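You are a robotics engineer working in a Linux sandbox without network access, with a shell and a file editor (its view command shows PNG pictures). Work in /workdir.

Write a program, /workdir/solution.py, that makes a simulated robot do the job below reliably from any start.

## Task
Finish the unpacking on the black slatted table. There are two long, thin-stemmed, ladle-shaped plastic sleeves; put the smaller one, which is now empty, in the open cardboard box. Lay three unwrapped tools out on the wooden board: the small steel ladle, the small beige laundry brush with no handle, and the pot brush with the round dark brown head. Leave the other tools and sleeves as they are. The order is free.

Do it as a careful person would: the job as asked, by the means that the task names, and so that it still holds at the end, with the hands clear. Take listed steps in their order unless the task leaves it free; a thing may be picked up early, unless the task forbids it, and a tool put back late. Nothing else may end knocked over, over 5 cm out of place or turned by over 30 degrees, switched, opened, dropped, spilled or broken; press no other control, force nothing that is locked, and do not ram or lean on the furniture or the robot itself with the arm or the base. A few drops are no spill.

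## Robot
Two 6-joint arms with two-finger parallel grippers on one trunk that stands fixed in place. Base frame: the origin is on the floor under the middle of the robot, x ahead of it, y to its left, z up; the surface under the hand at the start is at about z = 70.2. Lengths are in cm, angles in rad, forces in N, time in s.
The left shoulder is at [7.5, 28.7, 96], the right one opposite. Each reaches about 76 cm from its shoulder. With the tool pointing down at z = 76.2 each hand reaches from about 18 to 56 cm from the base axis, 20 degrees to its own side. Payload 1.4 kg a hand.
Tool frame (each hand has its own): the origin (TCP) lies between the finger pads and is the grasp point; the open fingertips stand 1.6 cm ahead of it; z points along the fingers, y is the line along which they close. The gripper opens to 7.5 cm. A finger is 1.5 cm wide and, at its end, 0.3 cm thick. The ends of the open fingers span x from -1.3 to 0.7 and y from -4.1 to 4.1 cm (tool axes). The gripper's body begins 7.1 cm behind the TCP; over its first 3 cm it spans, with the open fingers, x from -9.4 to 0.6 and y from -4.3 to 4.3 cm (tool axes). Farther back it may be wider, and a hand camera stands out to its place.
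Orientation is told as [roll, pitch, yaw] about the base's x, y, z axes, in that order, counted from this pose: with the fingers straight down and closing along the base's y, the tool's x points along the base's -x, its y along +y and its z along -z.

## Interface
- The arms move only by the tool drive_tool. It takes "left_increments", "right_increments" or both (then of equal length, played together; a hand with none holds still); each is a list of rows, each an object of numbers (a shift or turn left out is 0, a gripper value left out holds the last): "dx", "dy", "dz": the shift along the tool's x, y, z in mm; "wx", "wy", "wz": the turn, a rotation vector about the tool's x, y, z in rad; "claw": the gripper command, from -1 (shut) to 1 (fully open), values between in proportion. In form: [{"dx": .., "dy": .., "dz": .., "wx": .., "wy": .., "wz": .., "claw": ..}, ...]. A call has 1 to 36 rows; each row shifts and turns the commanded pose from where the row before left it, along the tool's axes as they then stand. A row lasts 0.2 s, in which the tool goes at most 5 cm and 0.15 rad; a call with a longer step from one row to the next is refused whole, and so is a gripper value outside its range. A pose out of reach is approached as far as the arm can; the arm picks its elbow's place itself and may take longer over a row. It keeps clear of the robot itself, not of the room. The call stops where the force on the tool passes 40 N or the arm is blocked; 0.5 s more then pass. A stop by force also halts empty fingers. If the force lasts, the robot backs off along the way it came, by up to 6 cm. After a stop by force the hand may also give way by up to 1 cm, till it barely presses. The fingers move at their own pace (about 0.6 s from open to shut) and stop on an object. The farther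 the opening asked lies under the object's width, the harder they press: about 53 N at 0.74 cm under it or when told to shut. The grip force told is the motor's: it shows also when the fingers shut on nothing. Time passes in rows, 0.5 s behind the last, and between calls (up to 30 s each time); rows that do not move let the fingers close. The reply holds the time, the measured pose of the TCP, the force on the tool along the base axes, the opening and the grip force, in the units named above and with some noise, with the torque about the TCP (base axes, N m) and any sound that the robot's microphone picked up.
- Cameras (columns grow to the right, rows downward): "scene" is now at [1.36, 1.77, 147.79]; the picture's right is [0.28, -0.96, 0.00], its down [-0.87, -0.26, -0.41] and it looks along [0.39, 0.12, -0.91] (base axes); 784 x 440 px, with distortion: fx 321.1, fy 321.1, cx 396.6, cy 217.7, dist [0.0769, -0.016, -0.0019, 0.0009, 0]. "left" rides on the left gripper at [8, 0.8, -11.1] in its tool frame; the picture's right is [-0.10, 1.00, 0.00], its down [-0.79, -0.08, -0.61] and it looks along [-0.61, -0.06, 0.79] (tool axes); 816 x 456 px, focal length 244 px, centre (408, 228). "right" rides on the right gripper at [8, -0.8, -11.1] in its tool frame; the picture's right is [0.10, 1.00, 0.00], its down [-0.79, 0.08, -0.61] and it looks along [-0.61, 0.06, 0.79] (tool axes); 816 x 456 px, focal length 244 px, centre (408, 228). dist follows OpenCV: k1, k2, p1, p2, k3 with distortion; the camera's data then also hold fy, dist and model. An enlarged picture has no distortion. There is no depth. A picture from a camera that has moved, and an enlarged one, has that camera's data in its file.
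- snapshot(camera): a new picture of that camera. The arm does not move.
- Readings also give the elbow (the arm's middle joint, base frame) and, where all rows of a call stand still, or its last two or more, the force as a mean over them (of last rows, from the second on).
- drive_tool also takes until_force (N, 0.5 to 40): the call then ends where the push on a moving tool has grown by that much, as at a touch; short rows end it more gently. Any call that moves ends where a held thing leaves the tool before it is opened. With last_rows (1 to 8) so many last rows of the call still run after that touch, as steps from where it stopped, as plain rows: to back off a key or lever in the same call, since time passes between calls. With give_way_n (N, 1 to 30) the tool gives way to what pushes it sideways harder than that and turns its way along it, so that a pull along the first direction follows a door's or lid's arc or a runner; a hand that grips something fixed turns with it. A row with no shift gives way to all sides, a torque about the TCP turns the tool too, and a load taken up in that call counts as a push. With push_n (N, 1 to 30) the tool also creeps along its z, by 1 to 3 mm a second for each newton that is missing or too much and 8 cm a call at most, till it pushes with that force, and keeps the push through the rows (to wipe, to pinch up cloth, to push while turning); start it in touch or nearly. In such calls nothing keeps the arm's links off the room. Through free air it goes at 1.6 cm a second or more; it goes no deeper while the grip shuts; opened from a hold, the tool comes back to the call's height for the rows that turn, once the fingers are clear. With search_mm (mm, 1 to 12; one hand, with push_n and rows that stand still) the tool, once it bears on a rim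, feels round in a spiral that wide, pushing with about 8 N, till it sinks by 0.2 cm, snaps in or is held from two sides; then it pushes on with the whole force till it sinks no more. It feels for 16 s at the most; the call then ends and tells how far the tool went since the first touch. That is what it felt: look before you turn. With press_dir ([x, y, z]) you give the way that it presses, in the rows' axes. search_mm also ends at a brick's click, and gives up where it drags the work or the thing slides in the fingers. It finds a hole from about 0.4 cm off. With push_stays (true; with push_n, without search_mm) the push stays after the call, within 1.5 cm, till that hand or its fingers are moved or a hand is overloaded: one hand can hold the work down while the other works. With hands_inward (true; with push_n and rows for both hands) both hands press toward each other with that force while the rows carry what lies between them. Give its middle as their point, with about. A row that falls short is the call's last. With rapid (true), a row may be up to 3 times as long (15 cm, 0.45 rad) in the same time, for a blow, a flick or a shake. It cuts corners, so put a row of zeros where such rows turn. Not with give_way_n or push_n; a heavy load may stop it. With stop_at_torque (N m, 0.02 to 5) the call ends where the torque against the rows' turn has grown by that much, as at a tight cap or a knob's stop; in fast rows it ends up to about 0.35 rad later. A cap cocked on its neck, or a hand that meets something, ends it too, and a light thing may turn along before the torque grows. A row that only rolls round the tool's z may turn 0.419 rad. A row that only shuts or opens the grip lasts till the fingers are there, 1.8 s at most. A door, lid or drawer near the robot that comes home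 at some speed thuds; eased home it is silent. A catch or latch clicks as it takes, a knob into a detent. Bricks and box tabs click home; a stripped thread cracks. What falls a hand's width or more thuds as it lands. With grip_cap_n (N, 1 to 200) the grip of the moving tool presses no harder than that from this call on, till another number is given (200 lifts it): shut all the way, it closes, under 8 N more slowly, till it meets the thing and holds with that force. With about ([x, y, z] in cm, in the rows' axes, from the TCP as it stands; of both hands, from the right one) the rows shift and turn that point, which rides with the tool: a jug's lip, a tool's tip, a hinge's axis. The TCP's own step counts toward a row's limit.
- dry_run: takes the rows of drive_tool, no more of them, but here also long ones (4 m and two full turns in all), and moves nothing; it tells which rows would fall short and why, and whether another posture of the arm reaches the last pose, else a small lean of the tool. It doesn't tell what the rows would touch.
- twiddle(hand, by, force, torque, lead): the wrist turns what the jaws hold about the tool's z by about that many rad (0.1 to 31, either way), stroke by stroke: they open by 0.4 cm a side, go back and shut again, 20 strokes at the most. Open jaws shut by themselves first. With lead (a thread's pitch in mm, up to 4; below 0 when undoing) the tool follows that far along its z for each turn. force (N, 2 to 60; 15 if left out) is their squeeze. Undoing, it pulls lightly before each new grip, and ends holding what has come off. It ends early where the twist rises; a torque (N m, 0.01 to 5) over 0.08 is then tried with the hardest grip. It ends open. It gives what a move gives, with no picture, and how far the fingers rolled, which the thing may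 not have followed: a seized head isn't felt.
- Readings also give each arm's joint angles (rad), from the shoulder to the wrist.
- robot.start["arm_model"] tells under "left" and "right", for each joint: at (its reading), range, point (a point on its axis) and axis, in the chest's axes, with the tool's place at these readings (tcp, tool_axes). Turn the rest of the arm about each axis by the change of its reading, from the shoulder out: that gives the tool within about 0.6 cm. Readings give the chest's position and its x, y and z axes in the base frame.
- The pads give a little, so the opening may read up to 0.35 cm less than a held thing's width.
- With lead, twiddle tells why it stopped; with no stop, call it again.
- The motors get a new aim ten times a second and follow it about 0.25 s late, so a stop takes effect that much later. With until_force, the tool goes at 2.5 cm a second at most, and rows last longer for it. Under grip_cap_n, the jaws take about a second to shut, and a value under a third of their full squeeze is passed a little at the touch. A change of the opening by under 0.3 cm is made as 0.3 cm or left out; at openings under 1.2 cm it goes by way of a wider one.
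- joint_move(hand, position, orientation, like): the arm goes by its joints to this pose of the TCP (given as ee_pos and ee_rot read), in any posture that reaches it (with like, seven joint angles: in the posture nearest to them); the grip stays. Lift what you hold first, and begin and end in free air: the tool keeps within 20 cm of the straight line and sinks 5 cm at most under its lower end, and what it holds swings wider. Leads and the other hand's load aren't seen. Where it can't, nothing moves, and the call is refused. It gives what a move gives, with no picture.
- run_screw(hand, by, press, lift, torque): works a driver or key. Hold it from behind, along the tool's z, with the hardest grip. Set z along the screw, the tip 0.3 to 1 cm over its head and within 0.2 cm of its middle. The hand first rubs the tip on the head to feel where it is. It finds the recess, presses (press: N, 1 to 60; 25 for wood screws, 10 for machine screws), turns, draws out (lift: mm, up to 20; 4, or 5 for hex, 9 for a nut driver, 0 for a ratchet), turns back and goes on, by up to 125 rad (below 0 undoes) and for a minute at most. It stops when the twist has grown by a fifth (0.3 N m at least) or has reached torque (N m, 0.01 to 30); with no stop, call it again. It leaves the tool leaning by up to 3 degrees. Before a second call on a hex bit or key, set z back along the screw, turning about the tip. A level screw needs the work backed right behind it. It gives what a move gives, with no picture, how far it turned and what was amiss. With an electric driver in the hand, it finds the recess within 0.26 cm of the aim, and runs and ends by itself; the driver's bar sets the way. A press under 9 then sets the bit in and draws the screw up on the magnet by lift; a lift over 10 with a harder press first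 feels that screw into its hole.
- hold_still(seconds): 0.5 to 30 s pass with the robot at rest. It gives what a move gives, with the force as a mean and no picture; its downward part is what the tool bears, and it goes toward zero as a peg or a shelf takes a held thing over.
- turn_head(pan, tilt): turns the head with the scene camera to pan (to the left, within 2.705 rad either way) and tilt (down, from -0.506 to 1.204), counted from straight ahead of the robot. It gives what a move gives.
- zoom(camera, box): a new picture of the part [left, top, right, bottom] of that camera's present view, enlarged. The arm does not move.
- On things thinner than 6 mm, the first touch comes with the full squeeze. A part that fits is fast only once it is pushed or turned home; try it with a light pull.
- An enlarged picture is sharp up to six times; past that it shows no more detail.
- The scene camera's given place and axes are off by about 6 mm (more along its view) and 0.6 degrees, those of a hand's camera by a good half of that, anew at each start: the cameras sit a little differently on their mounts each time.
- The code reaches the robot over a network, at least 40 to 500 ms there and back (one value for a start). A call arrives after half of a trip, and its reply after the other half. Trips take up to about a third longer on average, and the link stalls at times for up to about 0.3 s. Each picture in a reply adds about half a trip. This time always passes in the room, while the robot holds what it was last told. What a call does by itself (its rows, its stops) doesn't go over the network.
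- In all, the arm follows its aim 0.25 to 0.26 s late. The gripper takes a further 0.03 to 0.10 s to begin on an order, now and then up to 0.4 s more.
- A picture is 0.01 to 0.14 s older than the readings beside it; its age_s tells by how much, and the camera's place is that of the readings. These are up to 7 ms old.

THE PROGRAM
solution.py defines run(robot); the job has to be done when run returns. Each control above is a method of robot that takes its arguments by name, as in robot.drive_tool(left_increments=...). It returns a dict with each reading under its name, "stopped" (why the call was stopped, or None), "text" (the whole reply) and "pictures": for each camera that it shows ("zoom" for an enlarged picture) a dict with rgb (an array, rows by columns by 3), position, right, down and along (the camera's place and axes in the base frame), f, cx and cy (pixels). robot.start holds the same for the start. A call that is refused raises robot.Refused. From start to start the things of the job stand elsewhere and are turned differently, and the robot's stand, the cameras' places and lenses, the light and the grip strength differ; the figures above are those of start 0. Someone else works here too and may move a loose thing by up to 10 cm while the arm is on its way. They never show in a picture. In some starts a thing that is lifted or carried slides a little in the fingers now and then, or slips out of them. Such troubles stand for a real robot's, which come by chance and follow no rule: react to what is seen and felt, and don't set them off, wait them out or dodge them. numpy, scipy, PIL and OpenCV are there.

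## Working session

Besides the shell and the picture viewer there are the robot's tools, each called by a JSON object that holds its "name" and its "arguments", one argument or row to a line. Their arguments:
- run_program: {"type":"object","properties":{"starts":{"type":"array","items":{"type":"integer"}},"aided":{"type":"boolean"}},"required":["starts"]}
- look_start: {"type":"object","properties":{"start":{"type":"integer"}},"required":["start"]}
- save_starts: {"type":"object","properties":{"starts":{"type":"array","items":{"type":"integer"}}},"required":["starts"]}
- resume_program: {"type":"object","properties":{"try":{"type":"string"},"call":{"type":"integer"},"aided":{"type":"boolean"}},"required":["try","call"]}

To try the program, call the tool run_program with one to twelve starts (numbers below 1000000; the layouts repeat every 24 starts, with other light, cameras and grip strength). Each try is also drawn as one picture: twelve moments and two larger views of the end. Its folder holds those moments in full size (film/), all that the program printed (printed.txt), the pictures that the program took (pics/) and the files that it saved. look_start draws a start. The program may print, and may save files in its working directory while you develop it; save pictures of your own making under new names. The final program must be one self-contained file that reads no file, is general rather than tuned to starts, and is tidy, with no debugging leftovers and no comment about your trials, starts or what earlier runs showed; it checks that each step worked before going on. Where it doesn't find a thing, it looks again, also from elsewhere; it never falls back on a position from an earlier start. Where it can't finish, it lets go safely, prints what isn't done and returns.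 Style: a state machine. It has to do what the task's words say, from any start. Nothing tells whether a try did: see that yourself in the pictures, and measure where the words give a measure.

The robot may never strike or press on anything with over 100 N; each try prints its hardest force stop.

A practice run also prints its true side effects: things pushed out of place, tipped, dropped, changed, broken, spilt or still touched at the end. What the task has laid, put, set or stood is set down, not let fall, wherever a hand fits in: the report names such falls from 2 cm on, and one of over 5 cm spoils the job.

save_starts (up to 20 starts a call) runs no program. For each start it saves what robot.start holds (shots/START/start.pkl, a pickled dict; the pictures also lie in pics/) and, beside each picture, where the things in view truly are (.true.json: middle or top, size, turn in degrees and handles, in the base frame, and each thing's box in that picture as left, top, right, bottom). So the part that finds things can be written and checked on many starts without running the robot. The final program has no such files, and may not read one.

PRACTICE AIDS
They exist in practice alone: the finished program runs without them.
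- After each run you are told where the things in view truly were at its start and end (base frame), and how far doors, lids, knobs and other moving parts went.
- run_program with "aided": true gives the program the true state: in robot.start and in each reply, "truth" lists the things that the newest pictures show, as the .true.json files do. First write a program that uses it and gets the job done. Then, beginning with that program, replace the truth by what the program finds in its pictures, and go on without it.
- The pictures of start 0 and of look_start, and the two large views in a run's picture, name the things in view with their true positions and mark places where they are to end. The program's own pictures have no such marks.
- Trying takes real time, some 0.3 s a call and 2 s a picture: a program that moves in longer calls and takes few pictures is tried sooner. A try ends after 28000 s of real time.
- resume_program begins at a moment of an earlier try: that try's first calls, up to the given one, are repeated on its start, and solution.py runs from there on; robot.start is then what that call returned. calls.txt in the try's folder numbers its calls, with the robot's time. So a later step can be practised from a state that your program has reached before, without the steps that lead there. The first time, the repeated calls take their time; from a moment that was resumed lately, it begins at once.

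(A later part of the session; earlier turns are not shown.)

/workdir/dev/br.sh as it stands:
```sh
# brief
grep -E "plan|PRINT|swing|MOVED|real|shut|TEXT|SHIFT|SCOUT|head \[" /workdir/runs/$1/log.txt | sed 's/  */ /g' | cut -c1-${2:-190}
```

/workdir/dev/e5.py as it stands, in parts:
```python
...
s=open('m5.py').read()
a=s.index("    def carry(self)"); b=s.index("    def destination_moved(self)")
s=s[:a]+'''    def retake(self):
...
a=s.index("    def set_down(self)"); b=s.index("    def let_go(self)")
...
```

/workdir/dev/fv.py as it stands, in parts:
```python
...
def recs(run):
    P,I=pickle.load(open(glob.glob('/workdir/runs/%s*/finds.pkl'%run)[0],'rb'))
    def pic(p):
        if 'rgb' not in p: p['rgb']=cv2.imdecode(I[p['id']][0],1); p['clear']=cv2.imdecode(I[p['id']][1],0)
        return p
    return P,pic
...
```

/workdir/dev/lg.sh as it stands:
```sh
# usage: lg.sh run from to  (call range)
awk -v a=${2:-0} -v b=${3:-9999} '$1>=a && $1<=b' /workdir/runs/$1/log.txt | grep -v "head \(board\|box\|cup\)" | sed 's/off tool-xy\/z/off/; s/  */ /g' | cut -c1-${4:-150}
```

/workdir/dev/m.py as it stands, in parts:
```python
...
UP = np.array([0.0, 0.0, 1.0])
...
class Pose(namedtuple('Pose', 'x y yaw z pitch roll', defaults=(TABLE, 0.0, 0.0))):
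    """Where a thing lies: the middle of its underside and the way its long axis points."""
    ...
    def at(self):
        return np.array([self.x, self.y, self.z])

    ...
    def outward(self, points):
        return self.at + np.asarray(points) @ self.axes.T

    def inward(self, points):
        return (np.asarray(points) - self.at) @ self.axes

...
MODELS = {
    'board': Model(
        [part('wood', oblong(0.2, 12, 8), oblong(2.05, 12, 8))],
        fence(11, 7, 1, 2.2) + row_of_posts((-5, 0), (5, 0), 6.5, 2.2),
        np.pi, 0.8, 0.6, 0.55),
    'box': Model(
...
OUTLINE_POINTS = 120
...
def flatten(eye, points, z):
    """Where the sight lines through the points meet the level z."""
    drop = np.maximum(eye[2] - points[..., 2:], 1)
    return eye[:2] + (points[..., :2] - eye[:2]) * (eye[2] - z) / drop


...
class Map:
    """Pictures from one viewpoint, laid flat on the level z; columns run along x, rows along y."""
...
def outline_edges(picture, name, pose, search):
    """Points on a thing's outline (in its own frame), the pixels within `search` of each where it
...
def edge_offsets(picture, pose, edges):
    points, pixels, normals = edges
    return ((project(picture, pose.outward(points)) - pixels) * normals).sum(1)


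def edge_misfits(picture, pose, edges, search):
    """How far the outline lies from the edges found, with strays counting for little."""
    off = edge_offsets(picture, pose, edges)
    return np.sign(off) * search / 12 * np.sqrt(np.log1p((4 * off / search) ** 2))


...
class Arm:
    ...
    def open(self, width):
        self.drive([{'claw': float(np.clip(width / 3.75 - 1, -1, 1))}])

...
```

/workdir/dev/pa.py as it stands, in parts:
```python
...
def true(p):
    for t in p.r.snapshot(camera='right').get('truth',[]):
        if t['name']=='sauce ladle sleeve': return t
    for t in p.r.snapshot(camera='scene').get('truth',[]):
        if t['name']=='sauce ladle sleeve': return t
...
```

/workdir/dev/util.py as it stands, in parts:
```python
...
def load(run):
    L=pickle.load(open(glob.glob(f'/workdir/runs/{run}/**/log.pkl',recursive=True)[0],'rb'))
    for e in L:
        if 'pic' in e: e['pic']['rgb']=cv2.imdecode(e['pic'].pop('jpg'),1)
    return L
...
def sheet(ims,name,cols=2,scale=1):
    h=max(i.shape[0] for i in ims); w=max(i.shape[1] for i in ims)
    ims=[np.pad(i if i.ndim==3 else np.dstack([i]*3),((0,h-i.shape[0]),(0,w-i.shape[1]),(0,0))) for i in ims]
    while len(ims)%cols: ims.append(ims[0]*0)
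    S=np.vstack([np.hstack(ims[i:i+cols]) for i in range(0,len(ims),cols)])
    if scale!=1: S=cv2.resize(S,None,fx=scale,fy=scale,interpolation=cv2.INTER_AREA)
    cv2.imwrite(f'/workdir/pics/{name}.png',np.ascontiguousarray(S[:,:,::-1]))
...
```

View /workdir/pics/a.png

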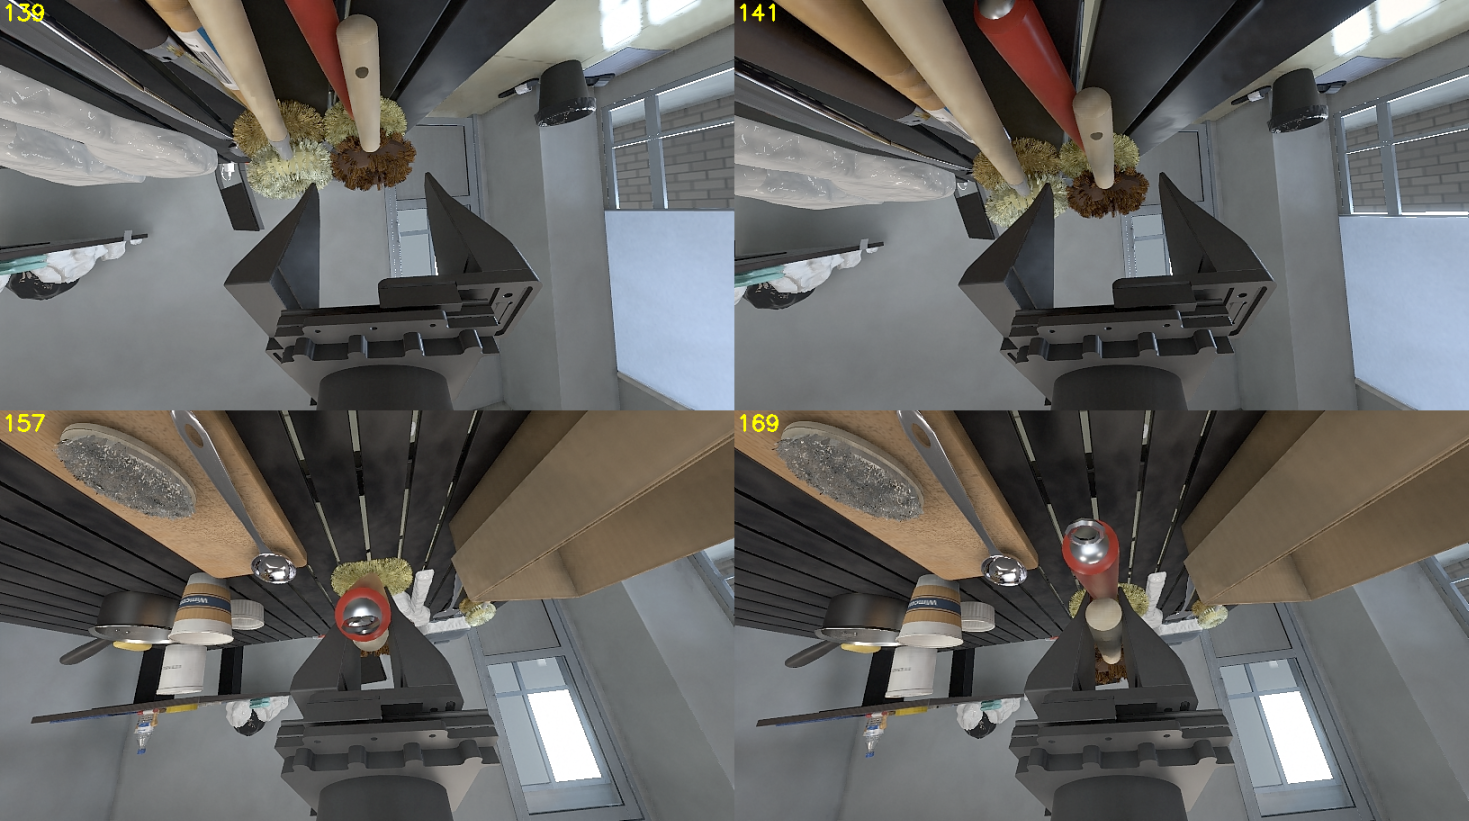

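```bash
cd /workdir/dev; for r in ../runs/045_* ../runs/048_*; do awk -v n=$(basename $r) '/plan /{name=$0} /GRASP/{g=1} g&&/settle/{s=$0} g&&/SHIFT red/{sh=sh $7 $8 $9} g&&/shut|PRINT/{ if (name ~ /pot brush/) {split(name,a,"merit"); print n, substr(a[2],1,32), substr(s,index(s,"off")+13), "|", $3,$4, sh}; g=0; sh=""}' $r/log.txt | sed 's/  */ /g; s/rot \[[^]]*\]//'; done
```

```text
045_start26 1.46 place -3.5 head 0 lean 46 [-0.06 -0.02 0.11]  lag [0.0 -0.0 0.6] | shut 1.86 
045_start26 0.40 place -6.2 head 0 lean 10 [0.00 -0.01 -0.08]  lag [0.3 0.3 0.4] | shut 1.86 
045_start26 0.33 place -3.5 head 0 lean 54 [0.14 -0.11 0.17]  lag [0.1 0.2 0.3] | shut 1.84 
045_start30 1.47 place -3.5 head 0 lean 46 [0.01 -0.03 0.20]  lag [0.2 -0.0 0.7] | shut 1.85 
045_start30 0.99 place -3.5 head 0 lean 10 [-0.02 0.06 0.01]  lag [0.1 0.1 0.2] | shut 1.83 
045_start31 1.47 place -3.5 head 0 lean 46 [0.03 -0.03 -0.03]  lag [0.3 -0.1 0.9] | shut 1.87 
045_start31 0.97 place -3.5 head 0 lean 10 [-0.14 -0.03 -0.12]  lag [-0.1 -0.2 0.2] | shut 1.87 
045_start32 1.05 place -4.8 head 0 lean 54 [0.19 -0.05 0.15]  lag [-0.2 -0.0 0.4] | shut 1.87 [0.00.40.0]
045_start32 0.60 place -3.5 head 0 lean 10 [-0.06 0.03 -0.01]  lag [0.2 0.3 0.6] | shut 1.84 
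045_start33 1.34 place -3.5 head 0 lean 46 [-0.02 0.04 -0.21]  lag [0.4 -0.4 0.7] | shut 1.85 
045_start33 0.04 place -4.8 head 0 lean 10 [-0.09 0.01 -0.22]  lag [0.3 0.1 0.4] | shut 1.87 
045_start34 0.18 place -3.5 head 0 lean 50 [-0.04 -0.04 -0.01]  lag [0.0 0.1 0.6] | shut 1.86 
045_start35 0.91 place -4.8 head 0 lean 54 [0.08 -0.09 0.16]  lag [0.4 0.2 0.9] | shut 1.85 
045_start35 0.99 place -3.5 head 0 lean 10 [0.12 0.03 0.08]  lag [0.1 0.2 0.4] | shut 1.83 
045_start36 1.02 place -3.5 head 0 lean 46 [-0.18 0.03 -0.12]  lag [-0.4 0.1 0.4] | shut 1.85 
045_start36 0.47 place -6.2 head 0 lean 20 [-0.02 0.05 -0.04]  lag [0.2 0.1 0.2] | shut 1.89 
045_start37 1.25 place -3.5 head 0 lean 46 [-0.06 -0.01 0.03]  lag [0.3 -0.0 0.9] | shut 1.87 
045_start37 0.83 place -3.5 head 0 lean -20 [0.01 0.04 0.18]  lag [0.3 -0.2 0.2] | shut 1.84 
045_start38 1.47 place -3.5 head 0 lean 41 [0.02 -0.10 0.02]  lag [0.4 -0.1 1.1] | shut 1.85 [-0.40.90.0]
045_start38 0.21 place -4.8 head 0 lean 0 - [0.03 0.03 0.01]  lag [0.2 0.1 0.4] | shut 1.85 
045_start39 1.46 place -3.5 head 0 lean 46 [0.13 -0.01 0.20]  lag [0.1 0.1 0.7] | shut 1.81 
045_start39 0.99 place -3.5 head 0 lean 10 [0.06 -0.03 -0.02]  lag [0.3 0.2 0.3] | shut 1.81 
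045_start41 1.45 place -3.5 head 0 lean 46 [-0.09 0.04 0.07]  lag [-0.1 -0.2 0.6] | shut 1.86 
045_start41 0.99 place -3.5 head 0 lean 10 [-0.13 -0.04 -0.06]  lag [0.0 -0.0 0.4] | shut 1.84 
048_start39 1.47 place -3.5 head 0 lean 46 [-0.04 0.08 -0.22]  lag [-0.1 -0.1 0.2] | shut 1.89 
048_start39 0.94 place -3.5 head 0 lean 0 - [-0.12 -0.02 -0.15]  lag [0.1 -0.1 0.1] | shut 1.85 
048_start42 0.90 place -4.8 head 0 lean 54 [0.22 -0.19 0.06]  lag [0.9 -0.2 1.4] | shut 1.89 [-0.10.60.0]
048_start42 0.43 place -6.2 head 0 lean 20 [0.12 -0.13 -0.06]  lag [0.2 0.2 0.4] | shut 1.89 
048_start43 1.47 place -3.5 head 0 lean 46 [-0.01 0.02 -0.05]  lag [0.1 -0.2 0.6] | shut 1.86 
048_start43 0.81 place -3.5 head 0 lean -10 [-0.12 -0.05 -0.18]  lag [0.1 0.0 0.2] | shut 1.86 
048_start44 0.73 place -4.8 head 0 lean 54 [-0.54 -0.02 -0.93]  lag [0.4 -0.1 0.2] | shut 1.82 [-0.20.40.0][-0.30.80.0]
048_start45 0.74 place -3.5 head 0 lean 46 [0.04 -0.08 0.08]  lag [0.3 -0.0 0.9] | shut 1.86 
048_start45 0.60 place -3.5 head 0 lean 10 [-0.19 -0.03 -0.05]  lag [-0.0 0.0 0.0] | shut 1.84 
048_start46 1.09 place -4.8 head 0 lean 54 [0.15 -0.02 0.17]  lag [0.4 0.1 1.0] | shut 1.89 [-0.20.70.0]
048_start46 0.60 place -3.5 head 0 lean 10 [-0.03 -0.05 -0.10]  lag [0.2 -0.0 0.4] | shut 1.83 
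048_start47 0.17 place -4.8 head 0 lean 41 [0.06 -0.15 0.11]  lag [0.5 0.1 1.3] | shut 1.86 
048_start48 0.96 place -4.8 head 0 lean 54 [0.11 -0.10 -0.02]  lag [0.1 -0.1 0.6] | shut 1.88 [-0.10.50.0]
048_start48 0.79 place -3.5 head 0 lean -10 [0.08 0.09 0.00]  lag [0.3 0.2 0.5] | shut 0.0 
048_start48 0.79 place -3.5 head 0 lean -10 [-0.07 -0.09 -0.10]  lag [0.0 -0.0 0.3] | shut 0.0 
048_start48 0.79 place -3.5 head 0 lean -10 [-0.02 -0.01 -0.22]  lag [0.0 -0.1 0.1] | shut 0.0 
048_start48 0.79 place -3.5 head 0 lean -10 [-0.09 0.01 -0.05]  lag [0.0 -0.1 0.2] | shut 0.0 
048_start48 0.79 place -3.5 head 0 lean -10 [0.03 -0.01 -0.03]  lag [0.3 -0.0 0.4] | shut 0.0 
048_start48 0.79 place -3.5 head 0 lean -10 [-0.08 -0.07 -0.17]  lag [0.2 0.1 0.3] | shut 1.85 
048_start50 1.49 place -3.5 head 0 lean 41 [-0.10 0.05 0.11]  lag [0.2 0.1 0.9] | shut 1.87 
048_start50 0.39 place -6.2 head 0 lean 10 [0.08 0.01 -0.00]  lag [0.3 0.3 0.4] | shut 1.87 
048_start51 1.12 place -4.8 head 0 lean 54 [0.30 -0.00 0.22]  lag [1.1 -0.2 1.8] | shut 1.89 [-0.20.70.0]
048_start51 0.97 place -3.5 head 0 lean 10 [-0.10 -0.04 -0.17]  lag [0.0 -0.0 0.3] | shut 1.85 
048_start52 1.14 place -4.8 head 0 lean 54 [0.20 -0.14 0.20]  lag [0.9 -0.0 1.5] | shut 1.88 [-0.30.90.0]
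048_start52 0.60 place -3.5 head 0 lean 10 [0.04 0.06 0.09]  lag [0.2 0.2 0.6] | shut 1.86 
048_start53 0.81 place -4.8 head 0 lean 54 [0.10 -0.11 0.05]  lag [-0.2 -0.2 0.4] | shut 1.86 [-0.20.40.0]
048_start53 0.60 place -3.5 head 0 lean 10 [0.01 0.04 0.01]  lag [0.3 0.1 0.4] | shut 1.84 
```

```bash
cd /workdir/dev; sh lg.sh 048_start48 0 999 150 | awk '/plan pot/{p=1} p' | grep -v "find#.* head \(sleeve\|ladle\|laundry\)" | head -70
```

```text
116 234.2 plan pot brush left merit 0.96 place -4.8 head 0 lean 54 -> [40.0 -11.0 0.0 70.2] cpu 3.8
116 234.2 APPROACH
118 249.4 ALIGN
119 250.5 settle [73.3 27.2 79.4] off [0.24 0.06 0.36] rot [0.0 -0.9 -0.3] lag [0.2 0.2 1.0]
120 250.5 fit#47 None 
120 250.5 find#48 hand pot brush [0.33, 0.32] None 
120 250.5 PRINT Interrupted in align: the hand does not see the pot brush
120 250.5 RECOVER
122 263.1 SURVEY
128 269.6 find#55 head pot brush [0.68] [78.2 28.6 16.0 73.1] err [0.0 1.3 0.0]
128 269.6 CHOOSE
128 269.6 plan pot brush left merit 0.96 place -4.8 head 0 lean 54 -> [40.0 -11.0 0.0 70.2] cpu 3.7
128 269.6 APPROACH
130 285.0 ALIGN
131 286.2 settle [73.3 27.2 79.4] off [0.05 0.05 -0.02] rot [0.2 -0.3 -0.0] lag [0.3 0.2 1.0]
132 286.2 fit#56 None 
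132 286.2 find#57 hand pot brush [0.3, 0.49] [75.8 25.7 20.0 73.1] err [-2.3 -1.6 4.0]
132 286.2 fit#58 [76.5 25.6 17.2 72.6 16.6] err [-1.7 -1.6 1.2]
135 301.8 settle [71.6 24.1 76.4] off [-0.11 0.07 -0.48] rot [-0.2 -0.1 0.1] lag [0.1 0.3 0.0]
136 301.8 fit#59 [77.0 25.6 16.8 72.7 15.6] err [-1.2 -1.6 0.8]
139 305.2 settle [72.1 24.2 76.5] off [0.10 -0.09 0.31] rot [0.1 -0.3 -0.3] lag [0.3 -0.0 1.0]
139 305.2 GRASP
142 308.8 settle [72.1 24.2 73.1] off [0.11 -0.10 -0.02] rot [0.1 -0.1 0.0] lag [0.1 -0.1 0.6]
143 310.6 SHIFT red-handled pot brush [-0.1 0.5 0.0] [17.42, -58.98, 101.08] [72.38, 24.22, 73.78]
143 310.6 shut 1.88
143 310.6 CARRY
147 327.5 swing#60 [0.0 -4.8] true tilt 15
147 327.5 SET_DOWN
149 334.4 settle [35.2 -11.0 73.5] off [0.22 -0.44 0.44] rot [0.9 -1.0 -0.9] lag [0.1 -0.5 0.8]
153 338.9 settle [35.2 -11.0 71.2] off [0.18 -0.18 1.01] rot [0.2 -0.5 0.1] lag [1.0 -1.1 2.2]
156 343.3 SURVEY
163 352.7 find#67 head pot brush [0.63] [41.4 -10.3 -7.0 70.2] err [0.2 0.5 0.0]
163 352.7 CHOOSE
163 352.7 plan pot brush right merit 0.79 place -3.5 head 0 lean -10 -> [42.4 -32.0 14.9 72.4] cpu 1.0
163 352.7 APPROACH
165 363.8 ALIGN
166 364.7 settle [37.9 -9.9 78.0] off [0.17 0.04 0.14] rot [-0.3 -0.3 -0.2] lag [0.3 -0.1 0.5]
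167 364.7 fit#68 [40.7 -9.8 -5.9 71.0 -1.8] err [-0.5 1.0 1.1]
168 366.8 settle [37.2 -9.4 76.3] off [0.07 0.04 0.04] rot [-0.1 -0.1 0.2] lag [0.4 -0.1 0.5]
169 366.8 fit#69 [39.7 -9.7 -6.1 71.6 -1.1] err [-1.5 1.1 0.9]
172 370.5 settle [36.3 -9.3 76.9] off [-0.01 -0.01 -0.06] rot [0.1 0.0 -0.0] lag [-0.1 -0.4 -0.6]
173 370.5 fit#70 [39.6 -9.7 -6.2 71.9 -1.3] err [-1.6 1.1 0.8]
176 373.8 settle [36.2 -9.3 77.2] off [-0.03 0.03 0.16] rot [-0.2 0.0 0.1] lag [0.0 -0.2 -0.1]
176 373.8 GRASP
179 377.8 settle [36.2 -9.3 73.8] off [0.08 0.09 0.00] rot [-0.3 -0.5 -0.2] lag [0.3 0.2 0.5]
180 380.0 shut 0.0
180 380.0 PRINT Interrupted in grasp: the fingers closed to 0.0 cm on the pot brush
180 380.0 RECOVER
182 383.2 SURVEY
188 389.3 find#77 head pot brush [0.63] [41.3 -10.4 -9.2 70.2] err [0.1 0.3 -1.2]
188 389.3 CHOOSE
188 389.3 plan pot brush right merit 0.79 place -3.5 head 0 lean -10 -> [42.4 -32.0 14.9 72.4] cpu 1.0
188 389.3 APPROACH
190 400.2 ALIGN
191 401.0 settle [37.9 -9.8 78.0] off [0.39 0.14 0.18] rot [-0.5 -0.6 -0.1] lag [0.6 -0.0 0.6]
192 401.0 fit#78 [40.6 -9.7 -7.2 70.9 -1.7] err [-0.6 1.0 0.8]
195 405.0 settle [37.2 -9.3 76.2] off [0.13 0.11 -0.02] rot [-0.2 -0.2 -0.1] lag [0.2 -0.1 0.4]
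196 405.0 fit#79 [39.7 -9.7 -7.4 71.7 -1.1] err [-1.5 1.0 0.6]
198 407.9 settle [36.3 -9.2 76.9] off [0.01 0.02 -0.03] rot [0.1 0.0 -0.2] lag [-0.0 -0.2 -0.4]
199 407.9 fit#80 [39.6 -9.6 -7.4 71.8 -0.8] err [-1.6 1.1 0.6]
200 409.5 settle [36.1 -9.2 77.1] off [0.12 0.06 0.01] rot [0.0 -0.2 -0.0] lag [0.1 -0.2 -0.4]
200 409.5 GRASP
204 415.0 settle [36.1 -9.2 73.7] off [-0.07 -0.09 -0.10] rot [0.1 0.3 0.3] lag [0.0 -0.0 0.3]
205 417.4 shut 0.0
205 417.4 PRINT Interrupted in grasp: the fingers closed to 0.0 cm on the pot brush
205 417.4 RECOVER
207 420.4 SURVEY
213 426.3 find#87 head pot brush [0.62] [41.3 -10.2 -2.4 70.2] err [0.1 0.5 1.6]
213 426.3 CHOOSE
213 426.3 plan pot brush right merit 0.79 place -3.5 head 0 lean -10 -> [42.4 -32.0 14.9 72.4] cpu 0.9
```

```bash
cd /workdir/dev; sh br.sh 048_start48 200 | head -3; python3 fv.py 048_start48 47 58 59 68 69 70
```

```text
 16 37.3 head [-0.1 0.2 -1.1] [-0.63 -0.51 0.18] left[0.10 -0.10 -0.50][3.3 -1.3 -0.2]0.22 right[0.13 -0.01 -0.42][0.3 2.6 3.6]-0.09 boarderr [0.2 0.5 0.8] boxerr [0.3 1.2 0.6]
 21 37.3 plan laundry brush right merit 0.65 place 0.0 head -11 lean 20 -> [33.5 -27.9 -17.1 72.4] cpu 0.4
 36 92.1 shut 6.22
```

View /workdir/pics/a.png

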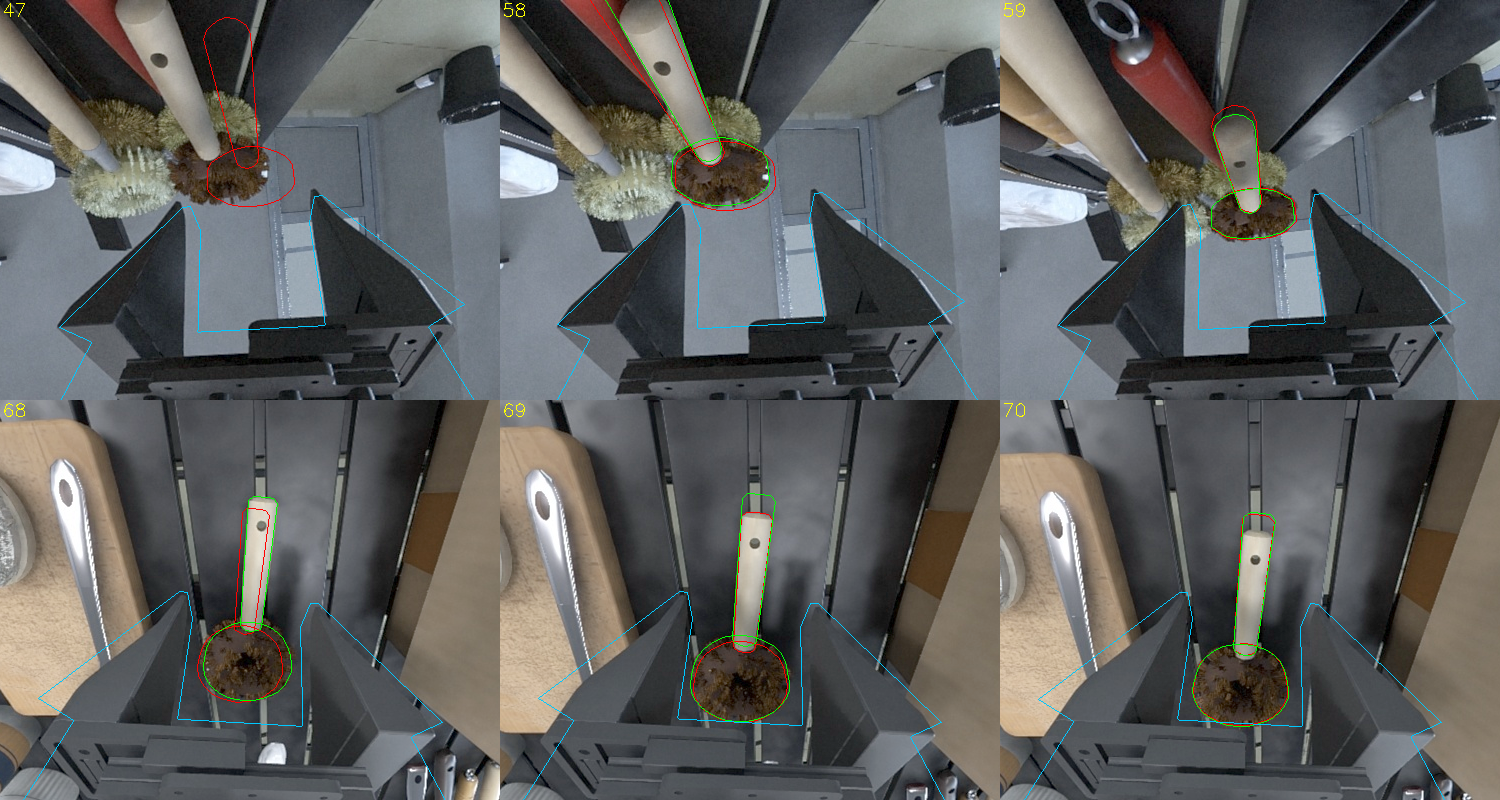

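```bash
cd /workdir/dev; cat fv.py; cat > t16.py <<'E'
import re,glob,numpy as np
for r in sorted(glob.glob('../runs/04[5-8]_*')):
    cur=None;out=[]
    for l in open(r+'/log.txt'):
        m=re.search(r'plan (laundry brush|pot brush|ladle|sleeve).* lean (-?\d+)',l)
        if m and 'brush' in m.group(1): out.append([m.group(1)[0]+m.group(2)+':'])
        m=re.search(r'fit#\d+ (None|\[(.*?)\])',l)
        if m and out: out[-1].append('-' if m.group(1)=='None' else m.group(2).split()[3])
    print(r[8:],' | '.join(' '.join(o) for o in out if len(o)>1))
E
python3 t16.py
```

```text
import sys,pickle,glob,cv2,numpy as np
from util import sheet
from m import *
N={'board':'wooden board','box':'dispatch carton','sleeve':'sauce ladle sleeve','ladle':'sauce ladle','laundry brush':'laundry brush','pot brush':'coir pot brush','cup':'paper cup'}
def recs(run):
    P,I=pickle.load(open(glob.glob('/workdir/runs/%s*/finds.pkl'%run)[0],'rb'))
    def pic(p):
        if 'rgb' not in p: p['rgb']=cv2.imdecode(I[p['id']][0],1); p['clear']=cv2.imdecode(I[p['id']][1],0)
        return p
    return P,pic
def draw(p,name,pose,im=None,col=(0,255,0),s=1):
    im=cv2.resize(p['rgb'],None,fx=s,fy=s,interpolation=cv2.INTER_CUBIC) if im is None else im
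    for _,pts in MODELS[name].parts:
        q=(project(p,Pose(*pose).outward(pts))+.5)*s-.5; q=q[(abs(q)<5000).all(1)]
        if len(q)>2: cv2.polylines(im,[cv2.convexHull(np.round(q).astype(np.int32))],True,col,1)
    return im
if __name__=='__main__':
    ims=[]
    for a in sys.argv[1:]:
        if '_' in a: P,pic=recs(a); continue
        r=P[int(a)]; pose=r['found'] or r['last']; name=r['name']
        if r['pics'][0]['position'][2]<135:
            p=pic(r['pics'][0]); im=np.uint8(255*(p['rgb']/255)**.7)
            if r['last']: draw(p,name,r['last'],im,(255,0,0))
            if r['found']: draw(p,name,r['found'],im)
            cs,_=cv2.findContours(255-p['clear'],0,2); cv2.drawContours(im,cs,-1,(0,200,255),1); im=im[:400,158:658].copy()
        else:
            ps=[pic(p) for p in r['pics']]; c=Pose(*pose); h=20 if name in('box','board') else 15
            v=Map(ps,c.at[:2]-[h*1.25,h],c.at[:2]+[h*1.25,h],c.z+1.5,h/200); im=np.uint8(255*(np.clip(v.rgb,0,255)/255)**.7)
            for ps_,col in((r['last'],(255,0,0)),(r['found'],(0,255,0))):
                if ps_:
                    for _,pts in MODELS[name].parts: cv2.polylines(im,[cv2.convexHull(np.round(v.cells(Pose(*ps_).outward(pts))).astype(np.int32))],True,col,1)
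        cv2.putText(im,a,(2,16),0,.6,(255,255,0)); ims.append(im)
    sheet(ims,'a',min(3,len(ims)))
045_start26 l20: 70.4 70.3 | l10: 70.5 70.6 | p46: 73.0 72.8 72.8 | p10: 71.5 71.5 | p54: 72.5 72.3
045_start30 l35: 69.9 69.9 | p46: 73.6 73.6 | p10: 71.1 71.0
045_start31 l35: - 70.7 | l41: 70.6 70.6 | l35: 70.6 70.5 | l20: 70.6 70.7 | p46: 73.2 73.2 73.1 | p10: 71.3 71.6 71.6
045_start32 l46: 69.4 69.4 | l41: 69.6 69.5 | l-10: 70.6 70.5 | p54: 73.6 73.7 | p10: 71.4 71.0 71.0
045_start33 l20: 70.6 70.6 | p46: 73.4 73.5 73.4 | p10: 71.3 71.0 70.9
045_start34 l-20: - 70.2 | l20: - 70.0 | l-10: 70.4 70.3 | p50: 74.0 74.0
045_start35 l35: 69.8 69.8 | p54: 72.1 71.8 | p10: 70.9 71.0
045_start36 l41: - 69.9 | l28: 69.8 69.7 | l20: 70.0 70.0 | p46: 73.1 73.3 | p20: 70.7 70.5
045_start37 l41: 70.7 70.7 | p46: 73.5 73.4 | p-20: 70.6 70.6
045_start38 l28: 70.6 70.6 | l35: 70.5 70.6 | l10: 70.5 70.5 | p41: 73.7 73.7 73.5 | p0: 71.7 71.9
045_start39 l28: 70.4 - 70.7 | l50: 70.9 71.0 | l50: 70.9 70.9 | l46: 70.8 70.8 | l46: 70.8 70.9 | l46: 70.8 70.8 | l46: 70.8 70.8 | l46: 70.7 70.7 | p46: 74.7 74.6 | p10: 71.3 70.8 70.7
045_start41 l20: 70.8 70.9 | p46: 73.1 73.1 | p10: 71.2 71.5
046_start39 
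047_start5 l35: 70.9 71.1 | l28: 70.7 71.0
048_start39 l28: 70.5 70.4 | l10: 70.1 70.2 | p46: 74.6 74.6 | p0: 70.6 71.1 71.3
048_start42 l35: 70.0 70.0 | l28: 70.4 70.4 | p54: 73.3 73.4 | p20: 71.1 71.1
048_start43 l0: 70.3 70.3 | p46: 74.1 74.2 | p-10: 71.5 71.4
048_start44 l46: 70.7 70.7 | p54: 73.0 73.1
048_start45 l28: 70.2 70.1 | l-20: 70.8 70.6 | p46: 72.6 72.4 | p10: 70.9 71.0
048_start46 l50: - - | l50: 69.6 69.6 | l28: 69.9 70.0 | p54: 73.6 73.5 73.5 | p10: 71.1 71.2
048_start47 l54: 69.7 69.6 | l10: 69.9 70.0 | p41: 72.7 72.4 72.3
048_start48 l20: 71.0 71.0 | p54: - | p54: - 72.6 72.7 | p-10: 71.0 71.6 71.9 | p-10: 70.9 71.7 71.8 | p-10: 71.6 71.8 | p-10: 70.9 71.7 72.0 | p-10: 71.9 72.1 | p-10: 70.9 70.8
048_start50 l20: 70.3 70.2 | l20: 70.2 70.2 | l10: 70.6 70.5 | p41: 72.7 72.6 | p10: 71.1 71.5 71.4
048_start51 l41: 70.2 70.2 | p54: 72.8 72.7 | p10: 71.1 71.2
048_start52 l35: 70.0 70.0 | p54: 73.1 73.0 | p10: 70.8 70.7
048_start53 l35: 71.1 71.3 | p54: 74.0 74.1 | p10: 71.8 71.9
```

```bash
cd /workdir/dev; cat > t17.py <<'E'
from fv import *
import m,os
rows=[]
for r in sorted(glob.glob('../runs/04[58]_*')):
    run=os.path.basename(r); P,pic=recs(run)
    fl=[(i,q) for i,q in enumerate(P) if q['name']=='pot brush' and q['pics'][0]['position'][2]<135 and q['last'] and len(q['last'])>4 and abs(q['last'][4])<.12 and q['found']]
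    if not fl: continue
    i,q=fl[min(1,len(fl)-1)]; p=pic(q['pics'][0]); t=q['truth']['coir pot brush']
    pose=Pose(*q['found']); eye=p['position']
    # sight-line back to z=70.3
    x,y=flatten(eye,pose.at+1.6*UP,71.9); pose=Pose(x,y,pose.yaw,70.3)
    v=Map([p],pose.at[:2]-[13,13],pose.at[:2]+[13,13],71.9,.05)
    M=cv2.getRotationMatrix2D((260,260),np.degrees(pose.yaw),1); im=cv2.warpAffine(np.uint8(255*(np.clip(v.rgb,0,255)/255)**.7),M,(520,520))[150:370,40:480].copy()
    cv2.circle(im,(220+92,110),78,(0,255,0)); cv2.rectangle(im,(220-175,110-18),(220+12,110+18),(0,255,0))
    cv2.putText(im,'%s %.1f t%s'%(run[4:],q['found'][3],t['tilt']),(2,16),0,.6,(255,255,0)); rows.append(im); print(run,t['centre'],t.get('size'),t['tilt'])
sheet(rows[:20],'a',4,.9)
E
python3 t17.py | head -8
```

```text
045_start26 [38.4, -10.7, 71.8] [17.5, 8.0, 3.3] 0
045_start30 [40.0, -16.3, 71.8] [17.5, 8.0, 3.3] 0
045_start31 [39.0, -16.4, 71.8] [17.5, 8.0, 3.3] 0
045_start32 [40.0, -10.2, 71.8] [17.5, 8.0, 3.3] 0
045_start33 [43.3, -6.2, 71.8] [17.5, 8.0, 3.3] 0
045_start35 [41.0, -11.8, 71.8] [17.5, 8.0, 3.3] 0
045_start36 [38.1, -17.0, 71.8] [17.5, 8.0, 3.3] 0
045_start37 [38.5, -10.9, 71.8] [17.5, 8.0, 3.3] 0
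```

View /workdir/pics/a.png

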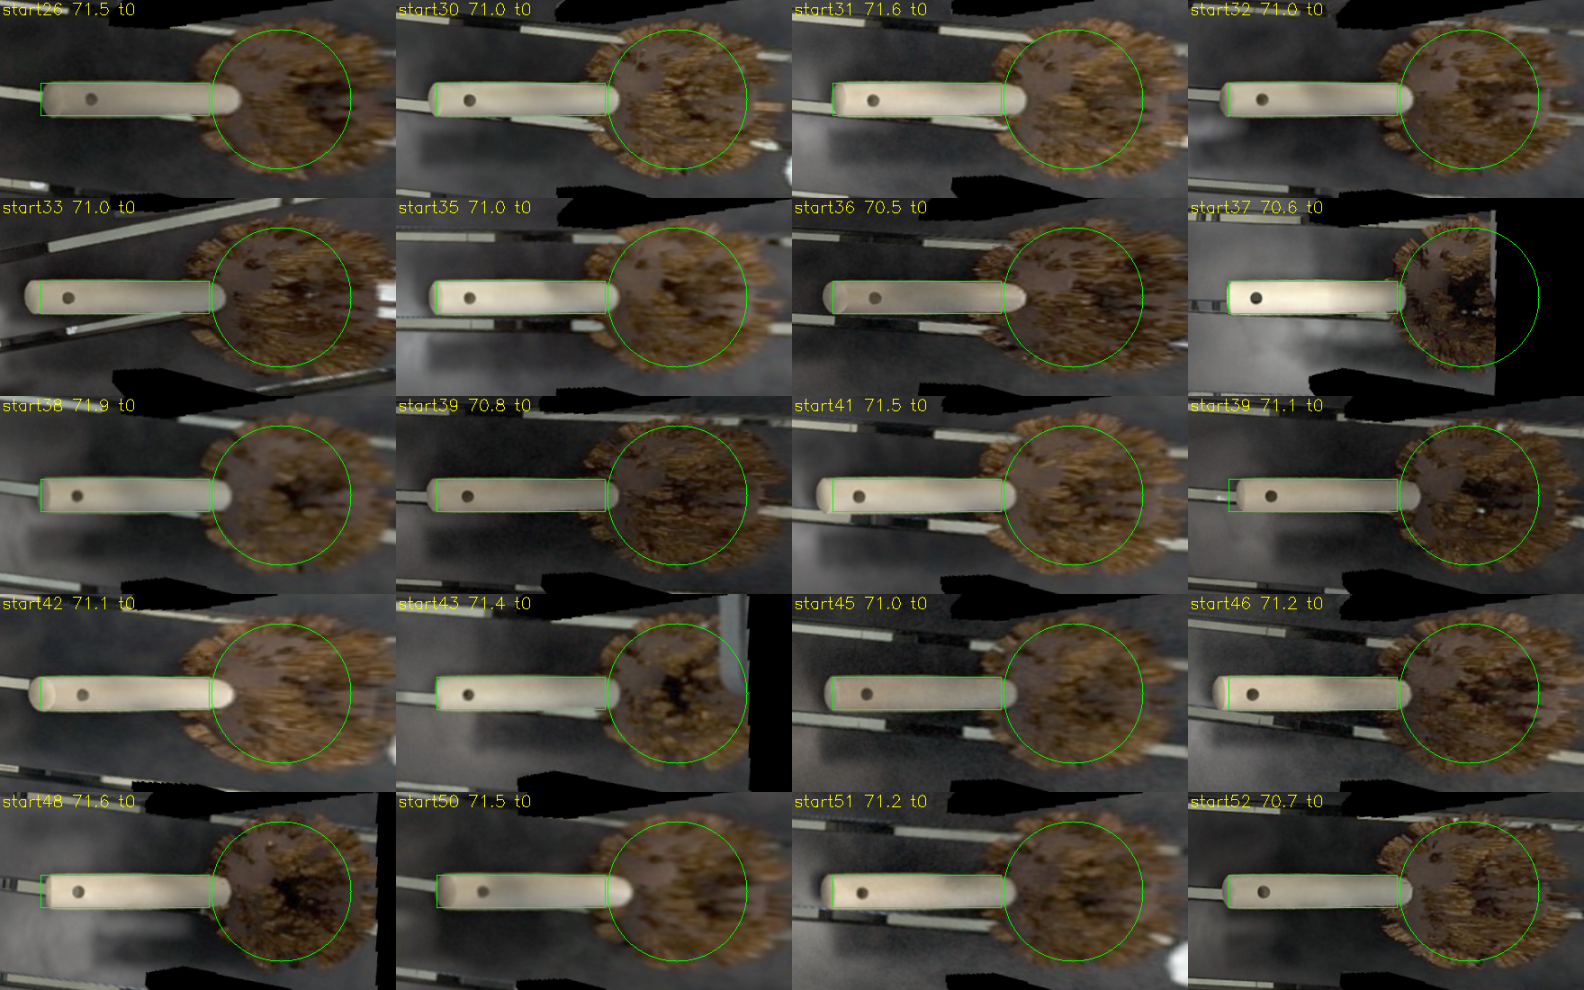

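```bash
cd /workdir/dev; cat > t18.py <<'E'
import json,glob,numpy as np
seen=set()
for d in sorted(glob.glob('../shots/*'),key=lambda s:int(s.split('/')[-1])):
    n=int(d.split('/')[-1]); T={}
    if n%24 in seen: continue
    for f in glob.glob(d+'/pics/*.true.json'):
        j=json.load(open(f)); j=j if isinstance(j,list) else j.get('things',j)
        for t in j: T[t['name']]=t
    if 'coir pot brush' not in T or 'red-handled pot brush' not in T: continue
    seen.add(n%24); a,b=T['coir pot brush'],T['red-handled pot brush']
    y=np.radians(a['yaw']); R=np.array([[np.cos(y),np.sin(y)],[-np.sin(y),np.cos(y)]])
    print(n,a['centre'],a['yaw'],a['tilt'],'red rel',np.round(R@np.subtract(b['centre'],a['centre'])[:2],1),b['centre'][2],round((b['yaw']-a['yaw']+180)%360-180,1),b['tilt'],b['size'])
E
python3 t18.py
```

```text
1 [10.8, -49.1, 74.6] 151.0 17 red rel [-2.6 -1.3] 71.6 5.0 3 [23.5, 8.0, 3.3]
12 [72.7, 22.1, 74.6] 16.0 17 red rel [-2.6 -1.3] 71.6 5.0 3 [23.5, 8.0, 3.3]
109 [72.7, 27.1, 74.6] 16.0 17 red rel [-2.6 -1.3] 71.6 5.0 3 [23.5, 8.0, 3.3]
```

```bash
cd /workdir/dev; grep -h "PRINT Int" ../runs/04[0-8]_*/log.txt | sed 's/^ *[0-9]* *[0-9.]* PRINT //' | cut -c1-110 | sort | uniq -c | sort -rn; grep -l "does not come down" ../runs/0[34]*/log.txt; sh lg.sh 048_start46 20 40 150 | head -30
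```

```text
     10 Interrupted in set_down: the pot brush does not come down to its place
      5 Interrupted in grasp: the fingers closed to 0.0 cm on the pot brush
      2 Interrupted in align: the hand does not see the laundry brush
      1 Interrupted in set_down: stopped in row 3 (right hand): the held thing left the tool; the commanded pose is no
      1 Interrupted in grasp: stopped in row 3 (right hand): the held thing left the tool; the commanded pose is now t
      1 Interrupted in carry: stopped in row 8 (right hand): the held thing left the tool; the commanded pose is now t
      1 Interrupted in carry: stopped in row 14 (right hand): the held thing left the tool; the commanded pose is now 
      1 Interrupted in carry: stopped in row 10 (right hand): the held thing left the tool; the commanded pose is now 
      1 Interrupted in align: the hand does not see the pot brush
../runs/048_start44/log.txt
 21 33.3 find#8 head sleeve [0.74] [59.9 -3.9 4.0 70.2] err [-0.2 -0.4 0.5]
 21 33.3 find#9 head ladle [0.68] [33.4 -12.7 -22.1 70.2] err [-0.6 -0.4 -1.1]
 21 33.3 find#10 head laundry brush [0.9] [69.0 -33.1 -172.6 70.2] err [0.5 -1.2 5.4]
 21 33.3 find#11 head pot brush [0.68] [79.2 27.3 15.1 73.1] err [1.0 0.1 -0.9]
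 21 33.3 CHOOSE
 21 33.3 plan laundry brush hook3.4 right merit 0.66 place 0.0 head 151 lean 50 -> [64.0 -29.0 -172.6 70.2] cpu 0.9
 21 33.3 APPROACH
 23 74.2 ALIGN
 24 75.2 settle [71.3 -34.0 79.2] off [0.13 -0.05 -0.12] rot [0.3 -0.4 0.0] lag [0.3 -0.2 0.9]
 25 75.2 fit#12 None 
 25 75.2 find#13 hand laundry brush [0.64] [67.2 -31.6 172.4 70.2] err [-1.3 0.3 -9.6]
 25 75.2 fit#14 None 
 25 75.2 PRINT Interrupted in align: the hand does not see the laundry brush
 25 75.2 RECOVER
 27 78.7 SURVEY
 33 84.9 find#18 head sleeve [0.74] [59.9 -3.9 4.0 70.2] err [-0.2 -0.4 0.5]
 33 84.9 find#19 head ladle [0.67] [33.4 -12.7 -21.1 70.2] err [-0.6 -0.4 -0.1]
 33 84.9 find#20 head laundry brush [0.9] [69.0 -33.1 -172.6 70.2] err [0.5 -1.2 5.4]
 33 84.9 find#21 head pot brush [0.68] [79.2 27.3 15.1 73.1] err [1.0 0.1 -0.9]
 33 84.9 CHOOSE
 33 84.9 plan laundry brush hook3.4 right merit 0.66 place 0.0 head 151 lean 50 -> [64.0 -29.0 -172.6 70.2] cpu 0.7
 33 84.9 APPROACH
 35 96.5 ALIGN
 36 97.5 settle [71.4 -34.0 79.2] off [-0.11 -0.18 -0.56] rot [0.2 0.5 -0.1] lag [-0.1 -0.2 0.5]
 37 97.5 fit#22 [68.4 -31.9 -176.3 69.6 0.3] err [-0.1 0.0 1.7]
 40 100.9 settle [70.7 -32.9 76.0] off [-0.09 0.02 -0.19] rot [0.2 0.2 0.0] lag [0.1 -0.2 0.5]
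```

```bash
cd /workdir/dev; grep -l "does not see the laundry" ../runs/04*/log.txt; python3 fv.py 048_start46 12 13 14 22 048_start48 47 57
```

```text
../runs/041_start21/log.txt
../runs/048_start46/log.txt
```

View /workdir/pics/a.png

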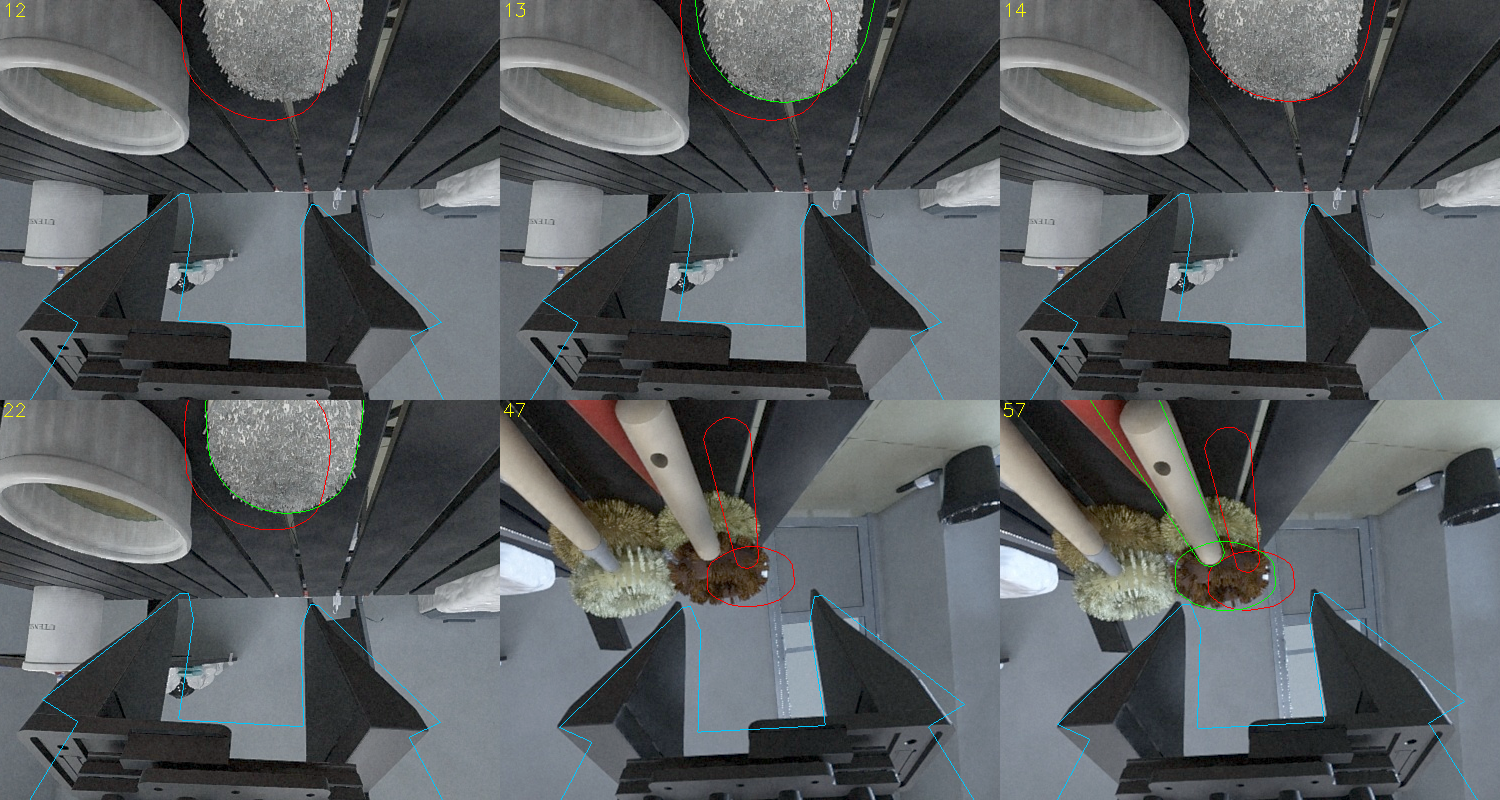

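```bash
cd /workdir/dev; cp m1.py bak48_m1.py; cp m2.py bak48_m2.py; cp m3.py bak48_m3.py; cp m4.py bak48_m4.py; cp m5.py bak48_m5.py; cat > t19.py <<'E'
from fv import *
import m,os,time
def fit(picture,name,pose,rest):
    expected, spread = np.array([*pose[:3],*rest]), np.array([2, 2, 0.1, 0.8, 0.06])
    for search in (24, 16, 16, 10, 10, 6, 4):
        edges = outline_edges(picture, name, pose, search)
        pose = Pose(*least_squares(lambda values: np.r_[edge_misfits(picture, Pose(*values), edges, search),
                                                        (values - expected) / spread], pose[:5], x_scale=spread).x)
    met = abs(edge_offsets(picture, pose, outline_edges(picture, name, pose, 8))) < 3
    return met.sum()/OUTLINE_POINTS/len(MODELS[name].parts),pose
for r in sorted(glob.glob('../runs/048_*')):
    run=os.path.basename(r); P,pic=recs(run)
    fl=[(i,q) for i,q in enumerate(P) if q['name']=='pot brush' and q['pics'][0]['position'][2]<135 and q['last'] and len(q['last'])>4 and abs(q['last'][4])>.2 and q['found'] and not q['poses']]
    i,q=fl[0]; p=pic(q['pics'][0]); good=Pose(*q['found']); g0=Pose(*q['last']); out=[]; t=time.time()
    for dy in (-4.5,-3,-1.5,-.8,0,.8,1.5,3,4.5):
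        x,y,_=good.outward([0,dy,0]); s,f=fit(p,'pot brush',Pose(x,y,g0.yaw,73.1,.3),(73.1,.3)); out.append('%.2f%s'%(s,'*' if np.linalg.norm(f.at-good.at)<.7 else ' '))
    print(run[4:],'first err',np.round(good.inward(g0.at),1),*out,'%.2fs'%((time.time()-t)/9))
E
python3 t19.py
```

```text
start39 first err [ 0.1 -0.2 -1.6] 0.20  0.19  0.78* 0.78* 0.78* 0.78* 0.39  0.30  0.17  0.50s
start42 first err [ 1.6  0.3 -0.6] 0.19  0.20  0.78* 0.78* 0.78* 0.78* 0.38  0.31  0.24  0.51s
start43 first err [-0.  -1.1 -1.1] 0.09  0.18  0.73* 0.73* 0.73* 0.72* 0.36  0.23  0.20  0.51s
start44 first err [ 0.6 -0.3 -0.1] 0.22  0.17  0.75* 0.75* 0.75* 0.75* 0.75* 0.33  0.23  0.48s
start45 first err [0.8 0.3 0.3] 0.17  0.15  0.72* 0.71* 0.71* 0.71* 0.71* 0.35  0.17  0.52s
start46 first err [ 1.1 -0.5 -0.7] 0.20  0.17  0.74* 0.75* 0.73* 0.74* 0.71* 0.23  0.25  0.53s
start47 first err [ 1.5 -0.6  0.1] 0.32  0.16  0.77* 0.77* 0.77* 0.77* 0.73* 0.24  0.27  0.52s
start48 first err [-0.4  0.3  0.6] 0.21  0.17  0.69* 0.69* 0.69* 0.69* 0.70* 0.24  0.17  0.53s
start50 first err [0.6 0.8 0.3] 0.21  0.14  0.70* 0.71* 0.70* 0.69* 0.69* 0.31  0.35  0.54s
start51 first err [ 1.3 -0.5 -0.1] 0.33  0.15  0.76* 0.76* 0.74* 0.74* 0.73* 0.38  0.24  0.54s
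start52 first err [ 1.2  0.9 -0.3] 0.16  0.17  0.73* 0.73* 0.73* 0.73* 0.73* 0.31  0.22  0.52s
start53 first err [ 1.  -0.  -1.2] 0.22  0.15  0.76* 0.76* 0.75* 0.76* 0.40  0.27  0.22  0.57s
```

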